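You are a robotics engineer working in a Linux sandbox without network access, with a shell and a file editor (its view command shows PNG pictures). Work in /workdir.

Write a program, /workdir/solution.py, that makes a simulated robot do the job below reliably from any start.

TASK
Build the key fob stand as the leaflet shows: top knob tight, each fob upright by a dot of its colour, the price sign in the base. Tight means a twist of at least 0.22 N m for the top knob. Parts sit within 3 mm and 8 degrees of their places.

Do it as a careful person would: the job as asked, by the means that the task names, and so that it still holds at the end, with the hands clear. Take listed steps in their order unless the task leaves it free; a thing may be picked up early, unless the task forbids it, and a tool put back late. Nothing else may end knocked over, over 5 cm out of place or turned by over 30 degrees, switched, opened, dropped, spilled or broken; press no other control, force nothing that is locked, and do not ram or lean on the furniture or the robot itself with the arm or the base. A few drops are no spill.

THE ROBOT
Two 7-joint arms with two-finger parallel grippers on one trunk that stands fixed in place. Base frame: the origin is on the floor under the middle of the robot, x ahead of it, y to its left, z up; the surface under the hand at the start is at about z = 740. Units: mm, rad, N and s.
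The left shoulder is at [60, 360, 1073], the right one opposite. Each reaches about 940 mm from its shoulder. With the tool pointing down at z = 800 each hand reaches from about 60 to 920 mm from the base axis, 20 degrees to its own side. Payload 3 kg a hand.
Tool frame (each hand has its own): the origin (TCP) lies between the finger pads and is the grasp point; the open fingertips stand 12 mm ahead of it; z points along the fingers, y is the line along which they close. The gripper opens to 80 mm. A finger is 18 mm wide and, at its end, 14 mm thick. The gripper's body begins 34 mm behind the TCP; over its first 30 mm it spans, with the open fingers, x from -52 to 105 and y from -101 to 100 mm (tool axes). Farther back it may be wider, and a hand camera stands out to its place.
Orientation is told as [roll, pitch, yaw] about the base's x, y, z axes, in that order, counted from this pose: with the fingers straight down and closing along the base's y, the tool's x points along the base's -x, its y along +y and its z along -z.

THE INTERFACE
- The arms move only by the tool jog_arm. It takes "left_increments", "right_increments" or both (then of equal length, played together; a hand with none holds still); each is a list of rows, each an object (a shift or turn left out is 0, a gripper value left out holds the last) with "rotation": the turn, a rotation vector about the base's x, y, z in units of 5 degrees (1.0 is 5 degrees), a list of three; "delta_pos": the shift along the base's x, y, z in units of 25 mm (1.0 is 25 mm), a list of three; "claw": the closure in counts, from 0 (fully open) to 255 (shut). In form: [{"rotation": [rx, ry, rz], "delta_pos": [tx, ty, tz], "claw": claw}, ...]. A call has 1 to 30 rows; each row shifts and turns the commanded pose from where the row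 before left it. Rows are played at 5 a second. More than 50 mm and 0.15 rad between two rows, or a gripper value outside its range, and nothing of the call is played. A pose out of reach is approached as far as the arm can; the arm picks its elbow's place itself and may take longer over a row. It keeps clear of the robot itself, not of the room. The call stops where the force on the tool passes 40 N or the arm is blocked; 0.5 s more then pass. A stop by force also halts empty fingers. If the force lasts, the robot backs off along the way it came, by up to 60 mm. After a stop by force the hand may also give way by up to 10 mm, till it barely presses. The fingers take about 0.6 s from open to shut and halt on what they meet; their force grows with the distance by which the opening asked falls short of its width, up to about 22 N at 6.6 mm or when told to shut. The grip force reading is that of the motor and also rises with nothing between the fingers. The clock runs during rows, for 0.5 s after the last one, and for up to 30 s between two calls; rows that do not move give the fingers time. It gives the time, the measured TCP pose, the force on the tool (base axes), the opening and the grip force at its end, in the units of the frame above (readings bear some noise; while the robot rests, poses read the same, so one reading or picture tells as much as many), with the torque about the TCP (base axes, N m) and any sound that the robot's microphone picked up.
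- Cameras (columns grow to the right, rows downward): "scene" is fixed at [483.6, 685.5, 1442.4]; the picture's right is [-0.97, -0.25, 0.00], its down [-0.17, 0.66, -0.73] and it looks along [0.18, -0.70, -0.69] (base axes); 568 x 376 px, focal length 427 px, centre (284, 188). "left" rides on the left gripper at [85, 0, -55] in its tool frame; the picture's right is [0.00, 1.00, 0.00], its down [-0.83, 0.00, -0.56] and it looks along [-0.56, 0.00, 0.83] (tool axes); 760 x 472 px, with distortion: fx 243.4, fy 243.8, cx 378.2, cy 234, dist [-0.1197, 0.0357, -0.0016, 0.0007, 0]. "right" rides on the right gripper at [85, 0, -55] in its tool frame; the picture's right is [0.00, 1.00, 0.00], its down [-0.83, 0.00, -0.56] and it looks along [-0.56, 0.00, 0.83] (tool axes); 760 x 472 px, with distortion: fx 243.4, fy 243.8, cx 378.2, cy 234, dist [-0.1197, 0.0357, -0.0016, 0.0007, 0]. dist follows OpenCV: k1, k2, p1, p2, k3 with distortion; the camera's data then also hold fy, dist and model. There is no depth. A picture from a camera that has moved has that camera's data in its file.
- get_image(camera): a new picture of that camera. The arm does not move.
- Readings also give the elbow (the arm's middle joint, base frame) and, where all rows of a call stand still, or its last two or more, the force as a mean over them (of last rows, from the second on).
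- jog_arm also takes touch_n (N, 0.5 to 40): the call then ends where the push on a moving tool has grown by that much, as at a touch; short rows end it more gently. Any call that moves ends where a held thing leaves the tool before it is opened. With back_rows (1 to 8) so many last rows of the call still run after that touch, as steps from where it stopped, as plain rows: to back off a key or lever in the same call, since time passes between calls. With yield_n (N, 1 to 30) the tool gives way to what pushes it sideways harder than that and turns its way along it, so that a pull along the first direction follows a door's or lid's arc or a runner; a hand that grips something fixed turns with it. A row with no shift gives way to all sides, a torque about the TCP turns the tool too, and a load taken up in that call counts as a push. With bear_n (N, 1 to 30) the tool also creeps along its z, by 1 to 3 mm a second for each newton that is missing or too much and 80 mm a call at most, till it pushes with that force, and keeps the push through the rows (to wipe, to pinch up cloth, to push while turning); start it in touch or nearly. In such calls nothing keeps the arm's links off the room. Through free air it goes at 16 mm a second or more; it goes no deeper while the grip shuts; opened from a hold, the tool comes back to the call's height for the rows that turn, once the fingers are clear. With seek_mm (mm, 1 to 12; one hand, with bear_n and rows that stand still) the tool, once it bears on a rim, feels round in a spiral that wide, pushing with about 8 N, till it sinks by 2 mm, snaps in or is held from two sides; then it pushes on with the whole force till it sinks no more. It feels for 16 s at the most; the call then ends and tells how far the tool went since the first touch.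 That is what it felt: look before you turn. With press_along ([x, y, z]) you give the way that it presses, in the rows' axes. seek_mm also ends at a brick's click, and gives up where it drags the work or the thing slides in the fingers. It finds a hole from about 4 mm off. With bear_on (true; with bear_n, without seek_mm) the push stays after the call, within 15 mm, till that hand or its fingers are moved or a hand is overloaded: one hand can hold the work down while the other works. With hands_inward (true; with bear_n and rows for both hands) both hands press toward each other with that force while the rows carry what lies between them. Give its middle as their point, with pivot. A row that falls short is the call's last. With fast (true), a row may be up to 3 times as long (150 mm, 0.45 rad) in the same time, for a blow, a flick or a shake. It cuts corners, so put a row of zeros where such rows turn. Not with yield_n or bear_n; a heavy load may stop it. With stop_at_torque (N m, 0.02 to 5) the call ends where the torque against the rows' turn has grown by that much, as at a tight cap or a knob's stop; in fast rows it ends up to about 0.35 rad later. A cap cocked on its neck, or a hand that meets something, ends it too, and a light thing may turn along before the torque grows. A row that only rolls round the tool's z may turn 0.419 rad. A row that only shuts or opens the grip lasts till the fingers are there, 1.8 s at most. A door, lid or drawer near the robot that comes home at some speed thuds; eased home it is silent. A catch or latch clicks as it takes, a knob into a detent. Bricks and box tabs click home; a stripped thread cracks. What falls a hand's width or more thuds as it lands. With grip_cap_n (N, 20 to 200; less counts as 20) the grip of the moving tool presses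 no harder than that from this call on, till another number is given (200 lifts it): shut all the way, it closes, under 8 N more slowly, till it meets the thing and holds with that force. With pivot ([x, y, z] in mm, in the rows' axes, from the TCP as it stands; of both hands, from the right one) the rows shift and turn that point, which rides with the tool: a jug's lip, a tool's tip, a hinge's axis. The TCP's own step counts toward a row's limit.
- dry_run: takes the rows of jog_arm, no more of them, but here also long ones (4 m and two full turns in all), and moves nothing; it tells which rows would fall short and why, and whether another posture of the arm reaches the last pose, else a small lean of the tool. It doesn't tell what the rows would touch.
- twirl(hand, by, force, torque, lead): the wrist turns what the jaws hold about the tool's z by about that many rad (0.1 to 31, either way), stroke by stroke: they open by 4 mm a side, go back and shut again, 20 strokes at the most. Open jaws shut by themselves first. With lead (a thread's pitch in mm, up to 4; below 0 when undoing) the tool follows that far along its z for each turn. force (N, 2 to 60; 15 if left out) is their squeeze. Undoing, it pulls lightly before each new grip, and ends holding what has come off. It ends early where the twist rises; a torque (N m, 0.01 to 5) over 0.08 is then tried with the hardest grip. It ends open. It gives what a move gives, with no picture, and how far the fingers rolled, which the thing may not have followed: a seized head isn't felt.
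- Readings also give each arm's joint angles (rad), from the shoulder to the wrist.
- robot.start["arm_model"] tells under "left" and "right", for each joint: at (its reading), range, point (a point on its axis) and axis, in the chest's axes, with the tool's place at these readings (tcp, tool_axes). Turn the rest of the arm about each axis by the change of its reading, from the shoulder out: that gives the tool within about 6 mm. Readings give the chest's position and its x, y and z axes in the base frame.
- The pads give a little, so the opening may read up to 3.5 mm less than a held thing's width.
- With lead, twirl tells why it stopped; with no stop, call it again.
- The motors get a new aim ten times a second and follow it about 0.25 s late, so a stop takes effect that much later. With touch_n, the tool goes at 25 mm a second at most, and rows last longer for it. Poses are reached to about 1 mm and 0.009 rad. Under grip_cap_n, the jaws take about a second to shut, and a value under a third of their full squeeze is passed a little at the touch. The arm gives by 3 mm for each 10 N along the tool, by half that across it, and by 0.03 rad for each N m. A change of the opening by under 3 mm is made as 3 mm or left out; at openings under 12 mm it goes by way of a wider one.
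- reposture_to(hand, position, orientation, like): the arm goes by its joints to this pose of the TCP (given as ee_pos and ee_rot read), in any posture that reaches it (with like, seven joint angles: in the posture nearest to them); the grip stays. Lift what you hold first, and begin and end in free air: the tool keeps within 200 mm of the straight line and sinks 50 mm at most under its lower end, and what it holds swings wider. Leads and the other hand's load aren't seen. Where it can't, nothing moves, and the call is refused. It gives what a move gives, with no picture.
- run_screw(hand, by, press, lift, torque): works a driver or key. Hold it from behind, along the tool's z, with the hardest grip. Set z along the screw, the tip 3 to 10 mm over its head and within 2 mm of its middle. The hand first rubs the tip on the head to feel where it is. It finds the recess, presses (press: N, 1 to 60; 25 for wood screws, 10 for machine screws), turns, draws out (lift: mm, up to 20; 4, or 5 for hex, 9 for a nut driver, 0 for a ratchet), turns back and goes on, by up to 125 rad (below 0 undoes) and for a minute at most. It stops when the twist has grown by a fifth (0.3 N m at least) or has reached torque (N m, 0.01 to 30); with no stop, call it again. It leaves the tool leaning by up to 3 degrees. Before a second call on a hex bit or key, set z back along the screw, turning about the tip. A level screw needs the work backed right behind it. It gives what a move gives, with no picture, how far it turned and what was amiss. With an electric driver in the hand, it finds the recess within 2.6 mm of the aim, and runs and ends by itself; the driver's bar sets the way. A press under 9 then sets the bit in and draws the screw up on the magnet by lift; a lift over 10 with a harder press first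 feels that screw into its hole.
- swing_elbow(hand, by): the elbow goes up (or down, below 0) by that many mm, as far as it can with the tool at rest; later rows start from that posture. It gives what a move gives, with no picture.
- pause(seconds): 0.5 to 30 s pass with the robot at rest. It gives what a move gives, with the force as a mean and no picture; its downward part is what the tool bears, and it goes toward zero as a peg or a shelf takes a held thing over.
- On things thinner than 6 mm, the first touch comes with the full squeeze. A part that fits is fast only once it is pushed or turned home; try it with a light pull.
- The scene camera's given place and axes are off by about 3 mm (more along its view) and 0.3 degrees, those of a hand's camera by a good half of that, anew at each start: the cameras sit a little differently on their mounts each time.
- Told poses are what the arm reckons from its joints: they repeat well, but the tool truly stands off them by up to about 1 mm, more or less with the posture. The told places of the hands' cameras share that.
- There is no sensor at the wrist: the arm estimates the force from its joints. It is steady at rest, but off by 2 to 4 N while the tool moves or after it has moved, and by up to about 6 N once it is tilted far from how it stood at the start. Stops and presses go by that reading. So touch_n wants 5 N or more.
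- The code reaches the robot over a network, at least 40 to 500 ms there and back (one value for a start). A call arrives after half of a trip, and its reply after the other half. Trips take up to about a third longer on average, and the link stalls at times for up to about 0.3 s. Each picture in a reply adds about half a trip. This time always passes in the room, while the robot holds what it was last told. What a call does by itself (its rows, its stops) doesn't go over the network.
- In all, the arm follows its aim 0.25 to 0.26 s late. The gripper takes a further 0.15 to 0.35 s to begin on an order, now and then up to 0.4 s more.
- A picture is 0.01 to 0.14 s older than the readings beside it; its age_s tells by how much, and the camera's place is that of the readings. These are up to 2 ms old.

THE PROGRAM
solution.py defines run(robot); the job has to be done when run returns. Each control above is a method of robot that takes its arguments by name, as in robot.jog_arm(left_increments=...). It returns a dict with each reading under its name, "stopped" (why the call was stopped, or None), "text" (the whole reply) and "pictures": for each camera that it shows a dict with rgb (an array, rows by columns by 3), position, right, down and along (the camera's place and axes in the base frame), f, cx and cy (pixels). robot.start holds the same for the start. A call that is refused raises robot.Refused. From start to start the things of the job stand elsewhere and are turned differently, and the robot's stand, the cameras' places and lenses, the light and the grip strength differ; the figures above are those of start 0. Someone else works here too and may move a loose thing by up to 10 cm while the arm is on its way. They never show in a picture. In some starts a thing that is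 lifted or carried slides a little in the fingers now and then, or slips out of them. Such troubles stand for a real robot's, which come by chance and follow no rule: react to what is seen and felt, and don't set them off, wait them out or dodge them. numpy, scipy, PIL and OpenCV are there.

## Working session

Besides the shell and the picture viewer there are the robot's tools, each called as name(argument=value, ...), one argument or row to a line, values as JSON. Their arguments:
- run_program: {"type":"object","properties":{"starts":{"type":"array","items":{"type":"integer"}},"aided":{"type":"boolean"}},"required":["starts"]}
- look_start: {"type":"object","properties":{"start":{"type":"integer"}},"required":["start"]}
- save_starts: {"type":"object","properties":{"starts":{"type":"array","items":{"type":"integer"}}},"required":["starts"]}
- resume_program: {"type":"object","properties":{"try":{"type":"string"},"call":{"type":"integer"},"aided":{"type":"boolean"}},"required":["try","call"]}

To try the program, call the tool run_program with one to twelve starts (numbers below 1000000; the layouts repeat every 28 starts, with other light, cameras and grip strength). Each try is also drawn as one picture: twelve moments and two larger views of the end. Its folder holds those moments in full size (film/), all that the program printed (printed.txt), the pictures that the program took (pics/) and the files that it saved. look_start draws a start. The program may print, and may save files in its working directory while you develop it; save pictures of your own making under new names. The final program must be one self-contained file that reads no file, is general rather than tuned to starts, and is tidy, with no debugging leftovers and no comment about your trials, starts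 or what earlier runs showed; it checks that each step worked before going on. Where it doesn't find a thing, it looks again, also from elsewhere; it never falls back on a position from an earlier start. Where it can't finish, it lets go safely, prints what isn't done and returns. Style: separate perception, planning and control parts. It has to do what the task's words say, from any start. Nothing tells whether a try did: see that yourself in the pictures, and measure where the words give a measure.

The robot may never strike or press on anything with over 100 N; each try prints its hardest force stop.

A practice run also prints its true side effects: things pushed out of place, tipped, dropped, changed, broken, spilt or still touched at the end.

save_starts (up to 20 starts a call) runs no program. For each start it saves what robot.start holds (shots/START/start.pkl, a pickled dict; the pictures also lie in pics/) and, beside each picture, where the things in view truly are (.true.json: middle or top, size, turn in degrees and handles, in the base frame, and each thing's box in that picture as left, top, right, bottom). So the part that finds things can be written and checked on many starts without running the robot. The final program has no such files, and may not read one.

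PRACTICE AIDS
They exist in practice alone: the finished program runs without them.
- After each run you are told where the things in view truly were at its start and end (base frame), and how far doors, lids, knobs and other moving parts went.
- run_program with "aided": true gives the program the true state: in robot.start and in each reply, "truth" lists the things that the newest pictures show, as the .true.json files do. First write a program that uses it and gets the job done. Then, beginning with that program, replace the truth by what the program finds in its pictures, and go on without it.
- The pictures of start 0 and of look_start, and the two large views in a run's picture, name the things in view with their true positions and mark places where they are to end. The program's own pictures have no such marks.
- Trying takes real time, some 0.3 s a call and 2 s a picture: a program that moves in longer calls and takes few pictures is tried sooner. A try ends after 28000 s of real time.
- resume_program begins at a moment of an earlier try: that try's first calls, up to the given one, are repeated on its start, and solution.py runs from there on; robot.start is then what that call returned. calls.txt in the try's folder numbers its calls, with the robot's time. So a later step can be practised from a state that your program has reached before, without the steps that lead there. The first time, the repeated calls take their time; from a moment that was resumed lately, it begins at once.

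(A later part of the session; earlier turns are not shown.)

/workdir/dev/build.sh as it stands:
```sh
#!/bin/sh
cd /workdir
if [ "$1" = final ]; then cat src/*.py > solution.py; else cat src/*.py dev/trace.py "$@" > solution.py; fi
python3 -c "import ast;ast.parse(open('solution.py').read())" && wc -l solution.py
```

```bash
cd /workdir; sed -n 301,600p src/c_planning.py; cat src/d_control.py
```

```text
        close = np.isfinite(crowding) & (terrain.depth(hand, 4, False) > np.maximum(TABLE_Z + 0.1 - hand[..., 2].min(1), -4))
        overlap = terrain.depth(placed(poses[close], hand_points(opening, 2.5)), 0, False)
        crowding[close] += np.where(overlap < 0, excess(overlap, -3, 2), np.inf)
        for side, reach in self.reach.items():
            strain, limb = reach.posture(poses)
            costs[side][usable] = (crowding + np.maximum(strain, reach.posture(raised(poses, rise))[0])
                                   + np.where(terrain.depth(limb, 55, False) > -50, np.inf, 0)
                                   + 2.0 * (terrain.depth(limb, 80) > -65) + 1.0 * (terrain.depth(limb, 115) > -65))
        return costs

    def rate_seats(self, part, hold, seats, terrain):
        """For each arm, seat and twin, the cost of letting go there; and how far the part then has to slide."""
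        poses = np.array([seat.pose() for seat in seats])[:, None] @ twins(part) @ hold.pose
        drops = np.zeros(poses.shape[:2])
        for index, seat in enumerate(seats):
            if seat.slides:
                drops[index] = np.maximum(terrain.depth(placed(poses[index], hand_points(hold.opening, 6)), 4, False) + 6, 0)
        poses[..., 2, 3] += drops
        engaged = drops <= np.array([[max(seat.entry - 15, 0)] for seat in seats])
        falls = np.where(engaged, excess(drops, 40, 75) * part.delicacy, np.inf)
        return {side: costs + falls for side, costs in self.rate(poses, hold.opening, terrain, 60).items()}, drops

    def transfers(self, part, seats):
        """The ways to take the part to one of the seats, the best first."""
        terrain, turns, found = self.terrain(part), twins(part), []
        for hold in holds_for(part):
            grips = turns @ hold.pose
            picks = self.rate(part.pose @ grips, hold.opening, terrain) if hold.final or not seats[0].host else {}
            if not np.isfinite(list(picks.values())).any():
                continue
            places, drops = self.rate_seats(part, hold, seats, terrain)
            for side, (index, seat) in itertools.product(picks, enumerate(seats)):
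                swings = bearing((seat.pose() @ grips)[:, :3, 1]) - bearing((part.pose @ grips)[:, None, :3, 1])
                costs = picks[side][:, None] + places[side][index] + hold.cost + seat.cost + np.abs(wrap(swings)) / 400
                pick, place = divmod(np.argmin(costs), len(turns))
                if np.isfinite(costs[pick, place]):
                    found.append(Transfer(costs[pick, place], side, part, replace(hold, pose=grips[pick]), seat,
                                          turns[place] @ inverse(turns[pick]), drops[index, place]))
        return sorted(found, key=lambda transfer: transfer.cost)

    def prospects(self, part, poses, seats):
        """The cost of taking the part from each pose to a seat; one out of reach can be brought into reach."""
        terrain, least = self.terrain(part), np.full(len(poses), np.inf)
        for hold in (hold for hold in holds_for(part) if hold.final):
            places, _ = self.rate_seats(part, hold, seats, terrain)
            for side, picks in self.rate(np.array(poses)[:, None] @ twins(part) @ hold.pose, hold.opening, terrain).items():
                least = np.minimum(least, picks.min(1) + hold.cost + min(places[side].min(), STAND_MOVE_COST))
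        return least

    def outlook(self, part, seats):
        """Like the prospect from where the part is, but finite as long as it can be taken at all."""
        terrain, prospect = self.terrain(part), self.prospects(part, [part.pose], seats)[0]
        if np.isfinite(prospect):
            return prospect
        return 3 * STAND_MOVE_COST + min(costs.min() for hold in holds_for(part) for costs in
                                         self.rate(part.pose @ twins(part) @ hold.pose, hold.opening, terrain).values())

    def relays(self, part, seats):
        """Ways to set the part down on the table so that it is easier to take on from there, the best first."""
        if part.flat and not part.tipped:
            return []
        stops = self.table_seats(part)
        now, *prospects = self.prospects(part, [part.pose] + [stop.pose() for stop in stops], seats)
        for stop, prospect in zip(stops, prospects):
            stop.cost += 2 * STAND_MOVE_COST if stop.cost > 10 else prospect
        stops = sorted((stop for stop in stops if stop.cost < now - 3), key=lambda stop: stop.cost)
        return stops and (self.transfers(part, stops[:12]) or self.transfers(part, stops[::3]))

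    def way_back(self, transfer):
        """The transfer that puts the part back where it is now, unless it has tipped over."""
        part, host = transfer.part, self.bench.host_of(transfer.part)
        seat = Seat(host, inverse(host.pose) @ part.pose, self.lift(part) - 6) if host else Seat(None, part.pose)
        return None if part.tipped else replace(transfer, seat=seat, twin=np.eye(4), drop=0.0)

    def way_down(self, side, part, hold):
        """The transfer that sets a held part down, as it is, on the nearest free spot."""
        foot = np.r_[part.middle[:2], part.surface(4)[:, 2].min()]
        spot = min([seat.local[:3, 3] for seat in self.table_seats(part)], key=lambda spot: length(spot - foot),
                   default=np.r_[foot[:2], TABLE_Z])
        return Transfer(0.0, side, part, hold, Seat(None, shift(*(spot - foot)) @ part.pose), np.eye(4))

    def lift(self, part):
        """How far a part has to rise straight up to come free."""
        host = self.bench.host_of(part)
        if not host or part.tipped:
            return 6.0
        return 6.0 + max(Terrain([host], []).depth(part.pose[None, :3, 3], 0), 0)

    def route(self, side, start, end, opening):
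        """Corners of a way for the empty hand: up, across at the least safe height, and down."""
        reach, terrain = self.reach[side], self.terrain()
        way = np.array([start] + reach.between(start, end, 15, 6))
        swept = placed(way, hand_points(round(opening), 12))
        lift = np.max([terrain.depth(swept, 14) + 12, TABLE_Z + LOOSE_HEIGHT - swept[..., 2].min(1),
                       terrain.depth(reach.posture(way)[1], 80, False) + 65], 0)
        return [at_least(pose, (way[:, 2, 3] + lift).max()) for pose in (start, end)] + [end]

    def carry_route(self, transfer, start):
        """Poses, a row apart, that keep the part low and over bare table, where a fall does least harm."""
        part, reach, terrain = transfer.part, self.reach[transfer.side], self.terrain(transfer.part)
        first, last = reach.coordinates(start), reach.coordinates(transfer.ready_pose())
        xs, ys = (ticks(first[axis], last[axis], 20, 160, 160) for axis in (0, 1))
        zs = ticks(first[2], last[2], 15, 0, 210)
        attitudes = np.linspace(first[3:], last[3:], int(reach.swing(last - first) / 8) + 2)
        spots = np.stack(np.meshgrid(xs, ys, zs[0], indexing="ij"), -1).reshape(-1, 3)
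        hand = hand_points(round(transfer.hold.width), 12)
        load = apply(inverse(part.pose @ transfer.hold.pose), part.surface(12))
        costs = []
        for attitude in (reach.pose(np.r_[0, 0, 0, angles]) for angles in attitudes):
            poses = np.array([attitude] * len(spots))
            poses[:, :3, 3] = spots
            strain, limb = reach.posture(poses)
            swept = placed(poses, np.vstack([hand - 4 * attitude[2, :3], load]))
            tight = np.maximum(terrain.depth(swept, 6, False) + 2, terrain.depth(limb, 55, False) + 50)
            easy = np.maximum(terrain.depth(swept, 25), terrain.depth(limb, 80, False) + 60)
            easy += np.clip(5 + easy / 5, 4, 12)
            costs.append(np.minimum(strain / 30, 300)[:, None]
                         + 300 * (zs - zs[0] < tight[:, None]) + 15 * (zs - zs[0] < easy[:, None]))
        falls = np.maximum(zs - first[2] + apply(start, load)[:, 2].min() - TABLE_Z, 0)
        costs = (np.array(costs) * (1 + falls / 300)).transpose(1, 2, 0).reshape(len(xs), len(ys), len(zs), -1)
        harm = self.harm(spots, terrain, part.solids[0].half[0]).reshape(len(xs), len(ys))
        risk = np.dstack([(0.5 + fall / 60) * (0.1 + ndimage.gaussian_filter(harm, 1.3 + fall / 80, mode="nearest"))
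                          for fall in falls])[..., None].repeat(len(attitudes), 3)
        cells = [(*(np.abs(values - value).argmin() for values, value in zip((xs, ys, zs), end)), index)
                 for end, index in ((first, 0), (last, len(attitudes) - 1))]
        # A part that falls while it travels sideways is likelier to tip over; a flat one tips anyway.
        x, y, z, attitude = cheapest_way(costs + risk * (0.7 if part.flat else 0.15),
                                         risk * (0.3 if part.flat else 0.85), *cells).T
        way = np.vstack([np.c_[xs[x], ys[y], zs[z], attitudes[attitude]], last])
        return [reach.pose(step) for step in ndimage.convolve1d(way, (0.25, 0.5, 0.25), 0, mode="nearest")]

    def harm(self, spots, terrain, radius):
        """How bad it is if a thing of that radius falls on each spot."""
        heights = terrain.depth(spots[:, None] * (1, 1, 0), round(radius) + 8) - TABLE_Z
        beyond = -np.array([cv2.pointPolygonTest(self.bench.table, tuple(spot[:2]), True) for spot in spots])
        return 0.25 * (heights > 0) + 1.0 * (heights > BASE_THICKNESS + 3) + np.clip((beyond - 10) / 15, 0, 4)

    def hover(self, pose, opening):
        """The lowest pose straight above this one at which the hand is clear of everything."""
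        overlap = self.terrain().depth(placed(pose[None], hand_points(opening, 6)), 12, False)[0]
        return raised(pose, np.clip(overlap + 8, 25, 70))

    def viewpoint(self, side, target, aside=0.0, back=110.0, above=120.0):
        """A pose from which that hand's camera looks down on the target at a slant."""
        reach = self.reach[side]
        yaw = bearing(target - reach.shoulder) + aside
        pose = tool_pose(target + apply(turn("z", yaw), np.array([-back, 0, above])), yaw)
        pose = raised(pose, max(self.terrain().depth(placed(pose[None], hand_points(80, 12)), 25)[0] + 25, 0))
        inward = unit((reach.shoulder - pose[:3, 3]) * (1, 1, 0))
        return shift(*inward * max((reach.shoulder - pose[:3, 3]) @ inward - 760, 0)) @ pose

    def rack_side(self):
        return min(self.reach, key=lambda side: length(self.reach[side].shoulder - self.bench.rack.middle))

    def knob_in_reach(self):
        return any(length((self.bench.base.middle - reach.shoulder)[:2]) < UPRIGHT_REACH for reach in self.reach.values())

    def knob_grip(self, turn_by=0.0, spot=None):
        """The arm and the upright pose for turning the knob clockwise by that much, here and at the spot."""
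        point = apply(self.bench.knob.pose, self.bench.knob.grip_height * UP)
        spots = np.array([point[:2], point[:2] if spot is None else spot])
        side = min(self.reach, key=lambda one: (one != self.rack_side())
                   + max(length(spots - self.reach[one].shoulder[:2]).max(), UPRIGHT_REACH - 20))
        reach = self.reach[side]
        return side, tool_pose(point, bearing(point - reach.shoulder) + reach.easy_yaw + turn_by / 2)

    def post_grips(self, goal):
        """Arms and grips for carrying the base to the goal by its post, the best first."""
        base = self.bench.base
        grips = np.array([tool_pose(base.grip_height * UP, yaw, pitch)
                          for yaw in range(0, 360, 90) for pitch in range(-45, 50, 15)])
        terrain = Terrain([body for body in self.bench.bodies if body is not base], self.bench.clutter)
        here, there = (self.rate(pose @ grips, 28, terrain) for pose in (base.pose, goal))
        rated = [(cost, side, grip) for side in here for cost, grip in zip(here[side] + there[side], grips)]
        return [(side, grip) for cost, side, grip in sorted(rated, key=lambda one: one[0]) if np.isfinite(cost)]

    def free_spots(self, spots, terrain, room, inset):
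        """Which spots have this free radius and lie this far within the table."""
        inside = np.array([cv2.pointPolygonTest(self.bench.table, tuple(spot), True) for spot in spots])
        return (inside > inset) & (terrain.depth(np.c_[spots, np.full(len(spots), TABLE_Z)][:, None], room) <= 0)

    def table_seats(self, part):
        """Free places for the part on the table; roomy ones that both arms reach are best."""
        terrain, radius = self.terrain(part), round(max(part.solids[0].half[0], part.height / 2))
        spots = np.mgrid[slice(*WORK_AREA[:2], 10), slice(*WORK_AREA[2:], 10)].reshape(2, -1).T
        spots = spots[self.free_spots(spots, terrain, radius + 15, radius)]
        costs = np.max([length(spots - reach.shoulder[:2]) for reach in self.reach.values()], 0)
        for room in (75, 110):
            costs -= 60 * self.free_spots(spots, terrain, room, 40)
        return [Seat(None, shift(*spot, TABLE_Z) @ attitude, cost=cost)
                for spot in thinned(spots, costs, 8) for attitude, cost in resting_attitudes(part)]

    def stand_spots(self, room):
        """Spots for the post that have this free radius and a free way to them, the handiest first."""
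        base, terrain = self.bench.base, self.terrain(self.bench.base)
        here = base.pose[:2, 3]
        spots = here + np.mgrid[-250:251:10, -300:301:10].reshape(2, -1).T
        inset = min(110, cv2.pointPolygonTest(self.bench.table, tuple(here), True) - 1)
        spots = spots[self.free_spots(spots, terrain, room, inset)]
        ways = np.array([shift(*(spot - here)) for spot in spots]).reshape(-1, 4, 4)
        points = np.vstack([body.surface(12) for body in base.family() if body.pose[2, 3] < TABLE_Z + 50])
        free = terrain.depth(placed(ways, points), 10) < 4
        for share in np.linspace(0.1, 0.9, 9):
            free &= terrain.depth(placed(np.eye(4) + share * (ways - np.eye(4)), points), 3) < 4
        spots = spots[free]
        distances = {side: length(spots - reach.shoulder[:2]) for side, reach in self.reach.items()}
        costs = (2 * excess(np.minimum(*distances.values()), UPRIGHT_REACH - 28, 25) + length(spots - here) / 150
                 + excess(distances[self.rack_side()], 700, 120))
        return thinned(spots, costs, 8)

    def assembly_cost(self, parts):
        """What it would take to put these parts on the post where it stands now."""
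        starts, total = [part.pose for part in parts], 0.0
        for part in parts:
            seat = stack_seat(self.bench, part)
            total += min([transfer.cost for transfer in self.transfers(part, [seat])] + [60 if part is parts[0] else 20])
            part.move_to(seat.pose())
        for part, start in zip(parts, starts):
            part.move_to(start)
        return total + (not self.knob_in_reach()) * (10 if len(parts) > 2 else 200)

    def better_spot(self, parts):
        """A spot to which the base should go before these parts are put on its post, or None."""
        base, start = self.bench.base, self.bench.base.pose
        easy = any(transfer.cost < 5 for transfer in self.transfers(parts[0], [stack_seat(self.bench, parts[0])]))
        if len(parts) < 2 or easy and (len(parts) > 2 or self.knob_in_reach()):
            return None
        best, least = None, self.assembly_cost(parts) - 2
        for spot in self.stand_spots(0):
            base.move_to(shift(*(spot - start[:2, 3])) @ start)
            cost = self.assembly_cost(parts)
            if cost < least and self.post_grips(start):
                best, least = spot, cost
        base.move_to(start)
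        return best

    def stand_goal(self, part, groups):
        """A pose for the stand at which this part, and most of those after it, can go to their seats; or None."""
        base, start = self.bench.base, self.bench.base.pose
        heading, spots = bearing(start[:3, 0]), self.stand_spots(STAND_SWEEP)
        goals = [(spot, self.stand_turn(spot, groups)) for spot in spots[:1] if not part.tipped]
        goals += [(spot, angle) for spot in spots[:3] for angle in range(0, 286, 40)]
        goals += [(spot, 0) for spot in self.stand_spots(0)]
        best, least = None, self.outlook(part, groups[0]) - 1
        for spot, angle in goals:
            base.move_to(shift(*spot, TABLE_Z) @ turn("z", heading - angle))
            cost = self.outlook(part, groups[0])
            if cost < least:
                best, least = base.pose, cost
                if cost < STAND_MOVE_COST and not part.tipped:
                    break
        base.move_to(start)
        return best

    def stand_turn(self, spot, groups):
        """The clockwise turn at that spot that brings most of the next seats within easy reach."""
        base = self.bench.base
        side = self.rack_side()
        start, grip, best = base.pose, tool_pose(self.bench.fobs[0].grip_height * UP, 180, -24), []
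        for angle in range(0, 286, 15):
            base.move_to(shift(*spot, TABLE_Z) @ turn("z", bearing(start[:3, 0]) - angle))
            terrain, gain = self.terrain(), -angle / 720
            for seats in groups:
                places = [seat.pose()[:3, 3] for seat in seats]
                poses = np.array([shift(*place) @ turn("z", bearing(place - base.middle)) @ grip for place in places])
                strain, limb = self.reach[side].posture(poses)
                easy = (strain < 4.5) & (terrain.depth(limb, 55, False) < -52)
                easy &= np.isfinite(self.reach[side].posture(shift(*12 * unit(base.middle - self.reach[side].shoulder))
                                                             @ poses)[0])
                gain += (1 - strain[easy] / 20).sum()
                if not easy.all():
                    break
            best.append((gain, angle))
        base.move_to(start)
        return max(best)[1]


# =============================================================================
# Control
# =============================================================================

ROWS_PER_CALL = 30
STRIDE = 45.0   # mm a row
TOUCH = 6.0     # N


class Setback(Exception):
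    """A step has not worked out. `lost` is a thing whose place is no longer known."""

    def __init__(self, reason, lost=None):
        super().__init__(reason)
        self.lost = lost


class Arm:
    """One arm with its gripper and camera. What it holds moves along with it."""

    def __init__(self, robot, side):
        self.robot, self.side = robot, side
        self.load, self.grip, self.load_width = None, None, 0.0
        self.read(robot.start)
        self.aim = self.pose
        self.camera = Camera(robot.start["pictures"][side], self.pose)
        self.easy_joints = robot.start[f"{side}_joint angles"]
        self.shoulder = (np.array(robot.start["arm_model"][side]["point"][0]) @ robot.start["chest axes"]
                         + robot.start["chest position"])
        self.rest_pose = tool_pose((390, 540 * np.sign(self.shoulder[1]), TABLE_Z + 340))

    def read(self, reply, aim=None):
        """Takes in the reply to a call whose rows lead to `aim`; gives the reason for a stop, if there is one."""
        attitude = Rotation.from_euler("xyz", reply[f"{self.side}_ee_rot"]).as_rotvec(degrees=True)
        self.pose = motion(np.r_[reply[f"{self.side}_ee_pos"], attitude]) @ TOOL_DOWN
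        self.opening, self.twist = reply[f"{self.side}_width"], reply[f"{self.side}_wrist_torque"][2]
        stopped = reply["stopped"] or ""
        if aim is None or stopped and "row's line" not in stopped:
            aim = self.pose
        elif stopped:
            along = unit(aim[:3, 3] - self.aim[:3, 3])
            aim = shift(*along * (along @ (self.pose[:3, 3] - aim[:3, 3]))) @ aim
        # Rows count from the commanded pose, which is not told. The measured pose scatters around it.
        offset, spin = step_between(np.eye(4), inverse(aim) @ self.pose)
        self.aim = aim @ motion(np.r_[offset, spin] * (0.3 if self.is_at(aim, 1.5, 0.7) else 1))
        if self.load:
            self.load.move_to(self.pose @ inverse(self.grip))
            if self.opening < self.load_width - 4:
                lost, self.load = self.load, None
                raise Setback(f"the {lost.name} has slipped from the fingers", lost)
        return stopped

    def is_at(self, pose, distance=4.0, angle=2.5):
        offset, spin = step_between(self.pose, pose)
        return length(offset) < distance and length(spin) < angle

    def picture(self):
        return self.robot.get_image(camera=self.side)["pictures"][self.side], self.opening

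    def look(self):
        return self.camera.view(*self.picture())

    def rows(self, poses, **extra):
        steps = [step_between(*pair) for pair in zip([self.aim, *poses], poses)]
        return {f"{self.side}_increments": [{"delta_pos": (offset / 25).tolist(), "rotation": (spin / 5).tolist(), **extra}
                                            for offset, spin in steps]}

    def play(self, poses, **options):
        for first in range(0, len(poses), ROWS_PER_CALL):
            batch = poses[first:first + ROWS_PER_CALL]
            stopped = self.read(self.robot.jog_arm(**self.rows(batch), **options), batch[-1])
            if stopped:
                return stopped
        return ""

    def drive_fingers(self, opening):
        self.read(self.robot.jog_arm(**self.rows([self.aim], claw=round(255 * (1 - opening / 80)))), self.aim)

    def path(self, corners, stride, **options):
        return [pose for pair in zip([self.aim, *corners], corners)
                for pose in Reach(self.shoulder).between(*pair, stride, **options)]

    def can_follow(self, corners):
        poses = self.path(corners, 50, swing=12)
        poses = poses[::-(len(poses) // ROWS_PER_CALL + 1)][::-1]
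        return not poses or "fall short" not in self.robot.dry_run(**self.rows(poses))["text"]

    def follow(self, poses):
        """Goes through free air, a row for each pose."""
        stopped = self.play(poses)
        if poses and not stopped and not self.is_at(poses[-1], 1.5, 0.7):
            stopped = self.play(self.path(poses[-1:], 10, eased=True))
        if stopped or poses and not self.is_at(poses[-1]):
            raise Setback(f"the {self.side} arm has not got to its aim ({stopped or 'out of reach'})")

    def move(self, corners, stride=STRIDE, swing=7.5):
        self.follow(self.path(corners, stride, swing=swing, eased=True))

    def feel(self, pose, stride, touch=TOUCH):
        """Goes toward the pose until something is in the way; gives the height that is left."""
        for _ in range(4):
            before = self.pose[2, 3]
            stopped = self.play(self.path([pose], stride), touch_n=touch)
            left = self.pose[2, 3] - pose[2, 3]
            if not stopped or left < 1.5 or before - self.pose[2, 3] < 3:
                break
            # The force reading drifts on the way, so a touch counts once it comes twice at one place.
            self.play([raised(self.aim, 2)])
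        return left

    def open(self, opening):
        """Lets go of the load, if there is one."""
        self.load = None
        if abs(self.opening - opening) > 2:
            self.drive_fingers(opening)

    def grasp(self, body, hold):
        """Shuts the fingers on a body; they centre it, so only offsets along their faces remain."""
        offset, spin = step_between(np.eye(4), inverse(body.pose @ hold.pose) @ self.pose)
        self.drive_fingers(0)
        if not (-3.5 < self.opening - hold.width < 1.5 if hold.final else self.opening > hold.width / 2):
            self.open(hold.opening)
            raise Setback(f"the fingers have missed the {body.name}", body)
        self.carry(body, hold.pose @ motion(np.r_[offset, spin] * (1, 0, 1, 0, 1, 0)))

    def carry(self, body, grip):
        self.load, self.grip, self.load_width = body, grip, self.opening
        body.move_to(self.pose @ inverse(grip))

    def run_down(self, body):
        """Turns the body between the fingers along a 1 mm thread; tells whether it has met its seat."""
        stopped = self.read(self.robot.twirl(hand=self.side, by=31, force=30, torque=0.2, lead=1.0))
        if "nothing" in stopped:
            raise Setback(f"the {body.name} is not between the fingers", body)
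        return bool(stopped)

    def wring(self, pose, torque):
        """Turns clockwise while pressing down, which keeps the work from turning; tells whether the torque is met."""
        idle = [self.twist]
        self.move([pose])
        idle.append(self.twist)
        self.drive_fingers(0)
        self.play([self.aim] * 8, bear_n=15)
        rest, twists = np.median(idle + [self.twist]), [0.0, 0.0]
        while np.mean(twists[-2:]) < torque and len(twists) < 24:
            steps = [self.aim @ turn("z", angle) for angle in (2, 4, 4, 4)]
            if self.play(steps, bear_n=15):
                break
            twists.append(self.twist - rest)
        self.aim = self.pose
        self.open(self.opening + FINGER_ROOM)
        return np.mean(twists[-2:]) >= torque
```

```bash
cd /workdir; cat dev/mock.py; cat dev/trace.py; cat dev/w.py; cat dev/lg
```

```text
"""mock.py LAYOUTS [slip probability] [seed]: kinematic stand-in for the robot; the belief is the truth."""
import os,sys
exec(open('/workdir/dev/w.py').read())
from functools import partial
def layout(n):
    if n<12:
        d=pickle.load(open(f'/workdir/data/bench{28+n}.pkl','rb')); b=Bench()
        for x,p in zip(b.bodies,d[0]): x.pose=p
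        b.clutter,b.table=d[1],d[2]; return b
    for d in sorted(glob.glob('/workdir/runs/*/states.pkl')):
        name=d.split('/')[-2]
        if int(name.split('start')[1])%28==n and name>'015':
            r=Run(name)
            if len(r.d['states'])>9: return r.bench(9)
class Mock:
    class Refused(Exception): pass
    def __init__(s,n,p,seed):
        s.start=pickle.load(open(f'/workdir/shots/{n}/start.pkl','rb')); s.p=p; s.rng=np.random.default_rng(seed*100+n); s.t=0
        s.pose={k:tool_pose(s.start[k+'_ee_pos']) for k in SH}; s.w={k:80. for k in SH}; s.fuse=None; s.hits=[]; s.fallen={}; s.turns=0
    def reply(s,stopped=None):
        d=dict(stopped=stopped,text='',t=s.t)
        for k,T in s.pose.items():
            d.update({k+'_ee_pos':T[:3,3],k+'_ee_rot':Rotation.from_matrix((T@TOOL_DOWN)[:3,:3]).as_euler('xyz'),k+'_width':s.w[k],k+'_wrist_torque':[0,0,s.turns*.05],k+'_contact_force':[0,0,0],k+'_joint angles':[0]*7})
        return d
    def inside(s,P,bodies):
        out=[]
        for b in bodies:
            if length(P-b.middle).min()>200: continue
            sc=Scene([b]); l=np.abs(np.einsum('sji,spj->spi',sc.axes,P[None]-sc.centres[:,None])); l[sc.round,:,:2]=length(l[sc.round,:,:2])[...,None]
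            if (l<sc.half[:,None]-.3).all(2).any(): out.append(b.name)
        return out+['table']*int(P[:,2].min()<TABLE_Z-.3)
    def land(s,b,bench):
        x,y=b.middle[:2]; h=b.surface(8)[:,2].min()-TABLE_Z; T=Terrain(bench.besides(b),bench.clutter)
        for k in range(500):
            att=turn('z',s.rng.uniform(0,360))
            if b.flat or 'sleeve' in b.name and h>50 and s.rng.random()<.7: att=att@turn('y',90)@turn('z',90*(b.flat and s.rng.random()<.1))
            t=replace(b,pose=shift(*(np.r_[x,y]+s.rng.normal(0,20+k/5,2)))@att@shift(z=-b.height/2)); P=t.surface(6); H=T.depth(P[:,None]*(1,1,0),0)
            if np.ptp(H)<1 and H.max()<770 and cv2.pointPolygonTest(bench.table,tuple(t.middle[:2]),True)>-15: return raised(t.pose,H.max()-P[:,2].min())
    def jog_arm(s,**k):
        side='left' if 'left_increments' in k else 'right'; job=_S['job']; arm=job.arms[side]; bench=job.bench
        s.turns=s.turns+1 if 'bear_n' in k else 0
        for row in k[side+'_increments']:
            d,r=np.array(row['delta_pos'])*25,np.array(row['rotation'])*5; s.t+=.2
            if length(d)>50 or length(r)>8.59: raise s.Refused('row too long %s %s'%(d,r))
            T=s.pose[side]; T=shift(*T[:3,3]+d)@motion(np.r_[0,0,0,r])@shift(*-T[:3,3])@T
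            fam=arm.load.family() if arm.load else []
            rest=[replace(b,pose=s.fallen[b]) if b in s.fallen else b for b in bench.bodies if b not in fam]
            if 'claw' in row:
                s.w[side]=80*(1-row['claw']/255); s.fuse=None
                if row['claw']==255:
                    P=apply(inverse(T),np.vstack([b.surface(1.5) for b in rest if length(b.middle-T[:3,3])<130])); P=P[(np.abs(P-(0,0,1))<(9,40,11)).all(1)]
                    s.w[side]=np.ptp(P[:,1])-.5 if len(P) else 0.
                    if s.rng.random()<s.p: s.fuse=s.rng.integers(6,30)
            elif 'bear_n' not in k:
                hit=s.inside(apply(T,hand_points(round(s.w[side]+1),6)),rest)
                if hit and 'touch_n' in k: s.pose[side]=raised(T,length(d)/2); return s.reply("touch; row's line "+str(hit))
                if arm.load and 'touch_n' not in k and length(d[:2])>2.5: hit+=['load:'+n for n in s.inside(apply(T@inverse(arm.pose),np.vstack([b.surface(6) for b in fam])),rest)]
                if hit: s.hits.append((_S['n'],hit[0]))
            s.pose[side]=T
            if s.fuse is not None and arm.load and 'touch_n' not in k:
                s.fuse-=1
                if s.fuse<=0:
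                    b=arm.load; b.move_to(T@inverse(arm.grip)); s.fuse=None; s.w[side]=0.
                    s.fallen[b]=raised(b.pose,TABLE_Z-b.pose[2,3]) if b is bench.base else s.land(b,bench); return s.reply('left the tool')
        return s.reply()
    def dry_run(s,**k): return dict(text='ok')
    def twirl(s,**k): return s.reply('torque')
    def reposture_to(s,hand,position,**k): s.pose[hand]=tool_pose(position); return s.reply()
os.makedirs('/workdir/runs_mock',exist_ok=True); os.chdir('/workdir/runs_mock')
def fake_survey(self):
    b=layout(N)
    for x,y in zip(self.bench.bodies,b.bodies): x.pose=y.pose
    self.bench.clutter,self.bench.table=b.clutter,b.table
def fake_search(self,body,views,*a):
    if body in M.fallen:
        pose=M.fallen.pop(body)
        if body in self.parts: pose,host=self.resting(body,righted(body,pose),0); self.set_host(body,host)
        body.move_to(pose)
    return True
Job.survey=fake_survey; Bench.search=fake_search; Arm.look=lambda s:None; Bench.refine=lambda *a:True; Bench.sits=lambda *a:True; Bench.grip_seen=lambda s,p,v,g:g
Bench.missing=lambda *a:[]
exec(open('/workdir/dev/trace.py').read())
if __name__=='__main__':
  for N in eval('np.r_[%s]'%sys.argv[1]):
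    if layout(N) is None: continue
    M=Mock(N,float(sys.argv[2]) if len(sys.argv)>2 else 0,int(sys.argv[3]) if len(sys.argv)>3 else 0)
    os.makedirs(f'/workdir/runs/mock{N}',exist_ok=True); _log=open(f'/workdir/runs/mock{N}/log.txt','w'); _S.update(n=0,depth=0); said=[]; t0=time.time()
    def print(x): L('PRINT',x); said.append(x)
    try: _run(_Spy(M))
    except Exception: builtins.print(traceback.format_exc()[-600:])
    txt=open(_log.name).read()
    builtins.print(N,'%.0fs'%(time.time()-t0),'slips',txt.count('has slipped'),'relays',txt.count(' relay'),'stand',txt.count('> shift_stand'),'hits',sorted(set(M.hits))[:5],[x[:70] for x in dict.fromkeys(said) if 'slipped' not in x and 'is built' not in x],flush=True)


# ---- dev tracing ----
import builtins, pickle, time, traceback, sys
np.set_printoptions(precision=1, suppress=True, linewidth=250)
_log = open('log.txt', 'w'); _T0 = time.time(); _S = dict(t=0, n=0, job=None, depth=0, pics=0)
def L(*a): builtins.print('%4d %5.0f' % (_S['n'], _S['t']), ' ' * _S['depth'], *a, file=_log, flush=True)
def print(*a): L('PRINT', *a); builtins.print('[%d]' % _S['n'], *[str(x).replace('Trying again, as the ', '')[:110] for x in a])
def _p(T): return np.r_[T[:3, 3], Rotation.from_matrix(T[:3, :3]).as_euler('xyz', degrees=True)]
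def _f(x):
    if isinstance(x, np.ndarray): return str(_p(x @ TOOL_DOWN if x[2, 2] < -0.3 else x)) if x.shape == (4, 4) else str(x)
    if isinstance(x, Body): return x.name
    if isinstance(x, Hold): return 'H(%s z%s w%.0f+%.0f%s)' % (x.pose[:3, 3], x.pose[:3, 2], x.width, x.room, ' shallow' * x.shallow)
    if isinstance(x, Arm): return x.side
    if isinstance(x, Transfer): return 'T(%s %s c%.1f pick%s place%s drop%.0f)' % (x.side, x.part.name, x.cost, _f(x.pick_pose()), _f(x.place_pose()), x.drop) + _f(x.hold) * x.part.tipped + ' relay' * (not x.seat.host)
    if isinstance(x, (list, tuple)): return '[' + ','.join(_f(y) for y in x[:3]) + (',..%d]' % len(x) if len(x) > 3 else ']')
    if isinstance(x, (float, np.floating)): return '%.2f' % x
    if isinstance(x, (str, int, bool, np.bool_, np.integer, type(None))): return str(x)
    return type(x).__name__
def _wrap(cls, name, enter=True):
    f = getattr(cls, name, None)
    if f is None: return
    def g(self, *a, **k):
        if enter: L('>', name, *[_f(x) for x in a][:0 if name == 'choose' else 9])
        _S['depth'] += 1
        try: r = f(self, *a, **k)
        finally: _S['depth'] -= 1
        if not enter: L('=', name, *[_f(x) for x in a][:0 if name == 'choose' else 1], '->', _f(r))
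        return r
    setattr(cls, name, g)
for _n in 'survey tighten_knob find shift_stand finish inspect'.split(): _wrap(Job, _n)
_wrap(Job, 'choose', False)
for _n in 'feel run_down wring'.split(): _wrap(Arm, _n, False)
for _n in 'survey'.split(): _wrap(Bench, _n, False)
for _n in 'better_spot stand_goal'.split(): _wrap(Planner, _n, False)
_search = Bench.search
def _search2(self, body, views, *a):
    r = _search(self, body, views, *a); L('search', body.name, 'pic', _S['pics'], len(views), r, body.middle, 'z', np.round(body.pose[:3, 2], 2).tolist(), 'xz %.2f' % body.pose[2, 0], _f(self.host_of(body))); return r
Bench.search = _search2
_fit = fit
def fit(body, views, others, spread, frame=None):
    pose, support = _fit(body, views, others, spread, frame)
    who = sys._getframe(1).f_code.co_name
    if who not in ('sightings', 'sighting', 'calibrate'):
        o, s = step_between(body.pose, pose)
        if frame is not None: o, s = o @ frame[:3, :3], s @ frame[:3, :3]
        L('fit', who, body.name, 'pic', _S['pics'], _p(pose), 'd', np.array2string(np.r_[o, s], precision=2), 'sup %.2f' % support,
          'pres', _f(presence(body, views, others)) if who != 'grip_seen' else '')
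    return pose, support
def _state():
    j = _S['job']; b = j.bench
    return dict(poses=[x.pose for x in b.bodies], hosts=[b.bodies.index(b.host_of(x)) if b.host_of(x) else None for x in b.bodies],
                cams={s: (a.camera.to_tool, a.camera.mount_error, a.camera.table_tone) for s, a in j.arms.items()},
                arms={s: (a.pose, a.opening, b.bodies.index(a.load) if a.load else None, a.grip) for s, a in j.arms.items()},
                todo=[b.bodies.index(x) for x in j.to_place], tight=j.knob_tight, n=_S['n'], pic=_S['pics'])
_init = Job.__init__
def _init2(self, robot): _S['job'] = self; _init(self, robot)
Job.__init__ = _init2
_states = []
class _Spy:
    def __init__(s, r): s._r = r; s.start = r.start; s.Refused = r.Refused
    def __getattr__(s, name):
        def call(**k):
            try: d = getattr(s._r, name)(**k)
            except s.Refused as e: L('REFUSED', name, e); raise
            _S['n'] += 1; _S['t'] = d.get('t', _S['t'])
            side = k.get('hand') or k.get('camera') or ('left' if 'left_increments' in k else 'right')
            if name == 'get_image':
                _S['pics'] += 1; st = _state(); st['side'] = side
                st['cam'] = {a: b for a, b in d['pictures'][side].items() if a != 'rgb'}; _states.append(st); L('pic', _S['pics'], side)
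            elif name == 'dry_run':
                if 'fall short' in d['text'] or _S['n'] < 40: L('dry', len(k[side + '_increments']), d['text'][:250])
            else:
                g = lambda key: np.array(d[side + '_' + key])
                L(name[:3], side[0], len(k.get(side + '_increments', ())), {a: b for a, b in k.items() if 'incr' not in a and a != 'hand'} or '', g('ee_pos'), np.degrees(g('ee_rot')),
                  'F', g('contact_force'), 'Tz %.2f' % g('wrist_torque')[2], 'w', g('width'), 'q', g('joint angles'), (d['stopped'] or '')[:110], d.get('heard', ''),
                  [l for l in d['text'].split('\n') if not l.startswith(('left', 'right', 'chest', 't:'))] if name == 'twirl' else '')
                if d.get('heard'): _S.setdefault('heard', []).append((_S['n'], str(d['heard'])[:25]))
            return d
        return call
_run = run
def run(robot):
    try: _run(_Spy(robot))
    except Exception: L(traceback.format_exc()); builtins.print(traceback.format_exc()[-700:])
    finally:
        b = _S['job'].bench
        pickle.dump(dict(states=_states, clutter=b.clutter, table=b.table, end=_state()), open('states.pkl', 'wb'))
        builtins.print('calls', _S['n'], 'pics', _S['pics'], 'sim', _S['t'], 'real %.0f' % (time.time() - _T0), 'heard', [n for n, _ in _S.get('heard', [])])
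import sys,pickle,json,glob,time,numpy as np,cv2
np.set_printoptions(precision=2,suppress=True,linewidth=200)
for _f in sorted(glob.glob('/workdir/src/*.py')): exec(compile(open(_f).read(),_f,'exec'),globals())
def save(n,rgb): cv2.imwrite('/workdir/tmp/'+n,np.ascontiguousarray(np.asarray(rgb)[...,::-1]))
def gam(im,g=0.7): return (255*(np.clip(im,0,255)/255.)**g).astype(np.uint8)
M3={'left':[-1.84,.76,-4.37,-2.02,.5,.54],'right':[-1.11,1.66,4.73,.04,.29,-2.67]}
def tool(l):
    T=np.eye(4); T[:3,:3]=l['R']; T[:3,3]=l['p']; return T
def view3(l,tone=(4.6,-.06,-.1)):
    v=View(l['pic'],make_hand(l['w'],tool(l)),np.zeros(3),np.array(tone,np.float32)); m=np.array(M3[l['side']])
    v.origin=v.origin+v.axes.T@m[:3]; v.axes=Rotation.from_rotvec(m[3:]/1000).as_matrix().T@v.axes; return v
def overlay(v,bodies,others=(),z=3,size=None,allv=False):
    if allv: P=np.vstack([apply(b.pose,s.edges(1.5,apply(inverse(b.pose),v.origin))[0]) for b in bodies for s in b.solids])
    else: P=visible_edges(v,bodies,Scene(list(bodies)+[o for o in others if o not in bodies]+[v.hand]))[0]
    uv=v.project(P); uv=uv[v.shows(uv)]
    c=(uv.min(0)+uv.max(0))/2 if len(uv) else np.array([380,236.])
    if size: z=min(8,size/(np.ptp(uv,axis=0).max()+20)) if len(uv) else 1; w=h=size
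    else: w,h=(int(k*z) for k in v.rgb.shape[1::-1]); c=np.array(v.rgb.shape[1::-1])/2
    A=np.array([[z,0,w/2-z*c[0]],[0,z,h/2-z*c[1]]])
    im=gam(cv2.warpAffine(v.rgb,A,(w,h),flags=cv2.INTER_CUBIC),0.6)
    for p in uv*z+A[:,2]: cv2.circle(im,(int(round(p[0])),int(round(p[1]))),1,(255,255,0),-1)
    return im
def grid(ims,n):
    ims=list(ims)+[np.zeros_like(ims[0])]*(-len(ims)%n)
    return np.vstack([np.hstack(ims[k:k+n]) for k in range(0,len(ims),n)])
def truth(layout):
    T={}
    for c in ('scene','left','right'):
        for t in json.load(open(f'/workdir/shots/{layout%28}/pics/000_{c}.true.json'))['things']:
            l=T.setdefault(t['name'],[])
            if not any(np.allclose(t['centre'],o['centre'],atol=2) for o in l): l.append(t)
    return T
def at(x,y,yaw=0,z=740): return shift(x,y,z)@turn('z',yaw)
def show(T): return np.r_[T[:3,3],Rotation.from_matrix(T[:3,:3]).as_euler('xyz',degrees=True)]
def survey(s):
    S=pickle.load(open(f'/workdir/data/survey{s}.pkl','rb')); st=pickle.load(open(f'/workdir/shots/{s%28}/start.pkl','rb')); V=[]
    for side in ('left','right'):
        c=Camera(st['pictures'][side],tool(dict(p=st[side+'_ee_pos'],R=Rotation.from_euler('xyz',st[side+'_ee_rot']).as_matrix()@np.diag([-1.,1,-1]))))
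        sh=[(l['pic'],l['w']) for l in S if l['side']==side]; c.calibrate(sh); V+=[c.view(*x) for x in sh]
    return V
def kit(): return [make_base(),make_rack(),make_tier('large tier',190),make_tier('small tier',112),make_holder(),make_sleeve('orange sleeve','orange',44),make_sleeve('long sleeve','walnut',54),make_sleeve('short sleeve','walnut',20),make_knob()]
def render(v,bodies):
    px=np.stack(np.meshgrid(np.arange(760),np.arange(472)),-1)
    flat=cv2.undistortPointsIter(((px-v.centre)/v.focal).reshape(-1,1,2),np.eye(3),v.distortion,None,None,(3,30,1e-7))
    d,c=Scene(bodies).cast(v.origin,unit(np.c_[flat[:,0],np.ones(len(flat))])@v.axes); return d.reshape(472,760),c.reshape(472,760)
def world(s):
    P=pickle.load(open(f'/workdir/data/poses{s}.pkl','rb')); K=kit()
    for b in K: b.move_to(P[b.name])
    return K
SH={'left':np.array([60,360,1073.]),'right':np.array([60,-360,1073.])}
def ang(T): return Rotation.from_matrix((T@TOOL_DOWN)[:3,:3]).as_euler('xyz',degrees=True).round().astype(int)[1:]
def desc(t): return f"{t.side[0]} c{t.cost:.1f} {ang(t.pick_pose())}>{ang(t.place_pose(0))[1]} d{t.drop:.0f}"
class Run:
    def __init__(s,name):
        s.dir=sorted(glob.glob(f'/workdir/runs/*{name}'))[-1]; s.d=pickle.load(open(s.dir+'/states.pkl','rb'))
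        s.files=[f for f in sorted(glob.glob(s.dir+'/pics/*.png')) if not f.split('/')[-1].startswith('000')]
        s.files=s.files[len(s.files)-len(s.d['states']):]
    def view(s,k):
        st=s.d['states'][k-1]; pic=dict(st['cam'],rgb=cv2.imread(s.files[k-1])[...,::-1]); c=Camera.__new__(Camera)
        c.to_tool,c.mount_error,c.table_tone=s.d['end']['cams'][st['side']]; return c.view(pic,st['arms'][st['side']][1])
    def bench(s,k=None):
        st=s.d['states'][k-1] if k else s.d['end']; b=Bench(); b.clutter,b.table=s.d['clutter'],s.d['table']
        for x,p,h in zip(b.bodies,st['poses'],st['hosts']): x.pose=p; b.set_host(x,None if h is None else b.bodies[h])
        return b
def crop(v,P,size=300,mm=130):
    c=v.project(np.array(P,float)); z=size/(mm*v.focal[0]/length(np.array(P)-v.origin)); A=np.array([[z,0,size/2-z*c[0]],[0,z,size/2-z*c[1]]])
    return gam(cv2.warpAffine(v.rgb,A,(size,size),flags=cv2.INTER_CUBIC),0.6)
#!/bin/sh
# lg RUN FROM TO [all]
f=$(ls -d /workdir/runs/*$1 | tail -1)/log.txt
awk -v a=${2:-0} -v b=${3:-99999} '($1>=a && $1<=b && $1~/^[0-9]/)' $f | { if [ -z "$4" ]; then awk '!/ jog | pic [0-9]+ (l|r)|> reach_for|> carry_out|> confirm|better_spot.*None/ || /stopped|thud|click|crack/'; else cat; fi; } | sed -E 's/ +/ /g; s/\[ /[/g; s/ \]/]/g; s/-0\. /0 /g; s/stopped in row/STOP/; s/the force on the tool changed by as much as was asked.*/touch/; s/\((left|right) hand\)://; s/.touch_n.: /t/' | { if [ "$4" = q ]; then cat; else sed -E 's/ q \[[^]]*\]//'; fi; } | cut -d" " -f2,4- | cut -c1-${W:-170}
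```

```bash
cd /workdir; dev/build.sh; sed -n 278,296p src/b_perception.py; (nohup sh -c 'python3 dev/mock.py 4,5,9:24 > tmp/mockA.txt 2>&1' >/dev/null 2>&1 &); ls runs | tail -40 | tr '\n' ' '; df -h /workdir | tail -1
```

```text
2075 solution.py
        best, choice = np.zeros(self.grid.shape[:2]), np.zeros(self.grid.shape[:2], int)
        for index, attitude in enumerate(attitudes):
            body.move_to(attitude)
            within, around = self.probes(body)
            score = np.prod([self.vote(group) + 0.01 for group in within], 0) ** (1 / len(within)) * self.vote(around)
            choice[score > best] = index
            best = np.maximum(best, score)
        body.move_to(start)
        peaks = np.argwhere((best == ndimage.maximum_filter(best, int(24 / self.cell))) & (best > 0.4 * best.max()))
        peaks = sorted(map(tuple, peaks), key=lambda peak: -best[peak])
        return [(best[peak], shift(*self.grid[peak]) @ attitudes[choice[peak]]) for peak in peaks]

    def sightings(self, body, attitudes, others, count=5):
        """Proposals fitted to the pictures, each with a score from 0 to 1, the best first."""
        start, found = body.pose, []
        for score, pose in self.proposals(body, attitudes):
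            body.move_to(pose)
            if len(found) < count and not (others and Scene(others).covers(body.middle)):
                pose, support = fit(body, self.views, others, (4, 4, 0, 0, 0, 5))
010_start30 010_start31 010_start32 010_start33 010_start34 010_start35 010_start36 010_start37 010_start38 010_start39 011_start3 012_start28 013_start28 014_start28 015_start40 015_start41 015_start42 015_start43 015_start44 015_start45 015_start46 015_start47 015_start48 015_start49 015_start50 015_start51 016_start43 017_start43 017_start47 018_start28 018_start47 mock0 mock1 mock2 mock3 mock4 mock6 mock7 mock8 mock9 /dev/vda        252G  2.4G   79G   3% /
```

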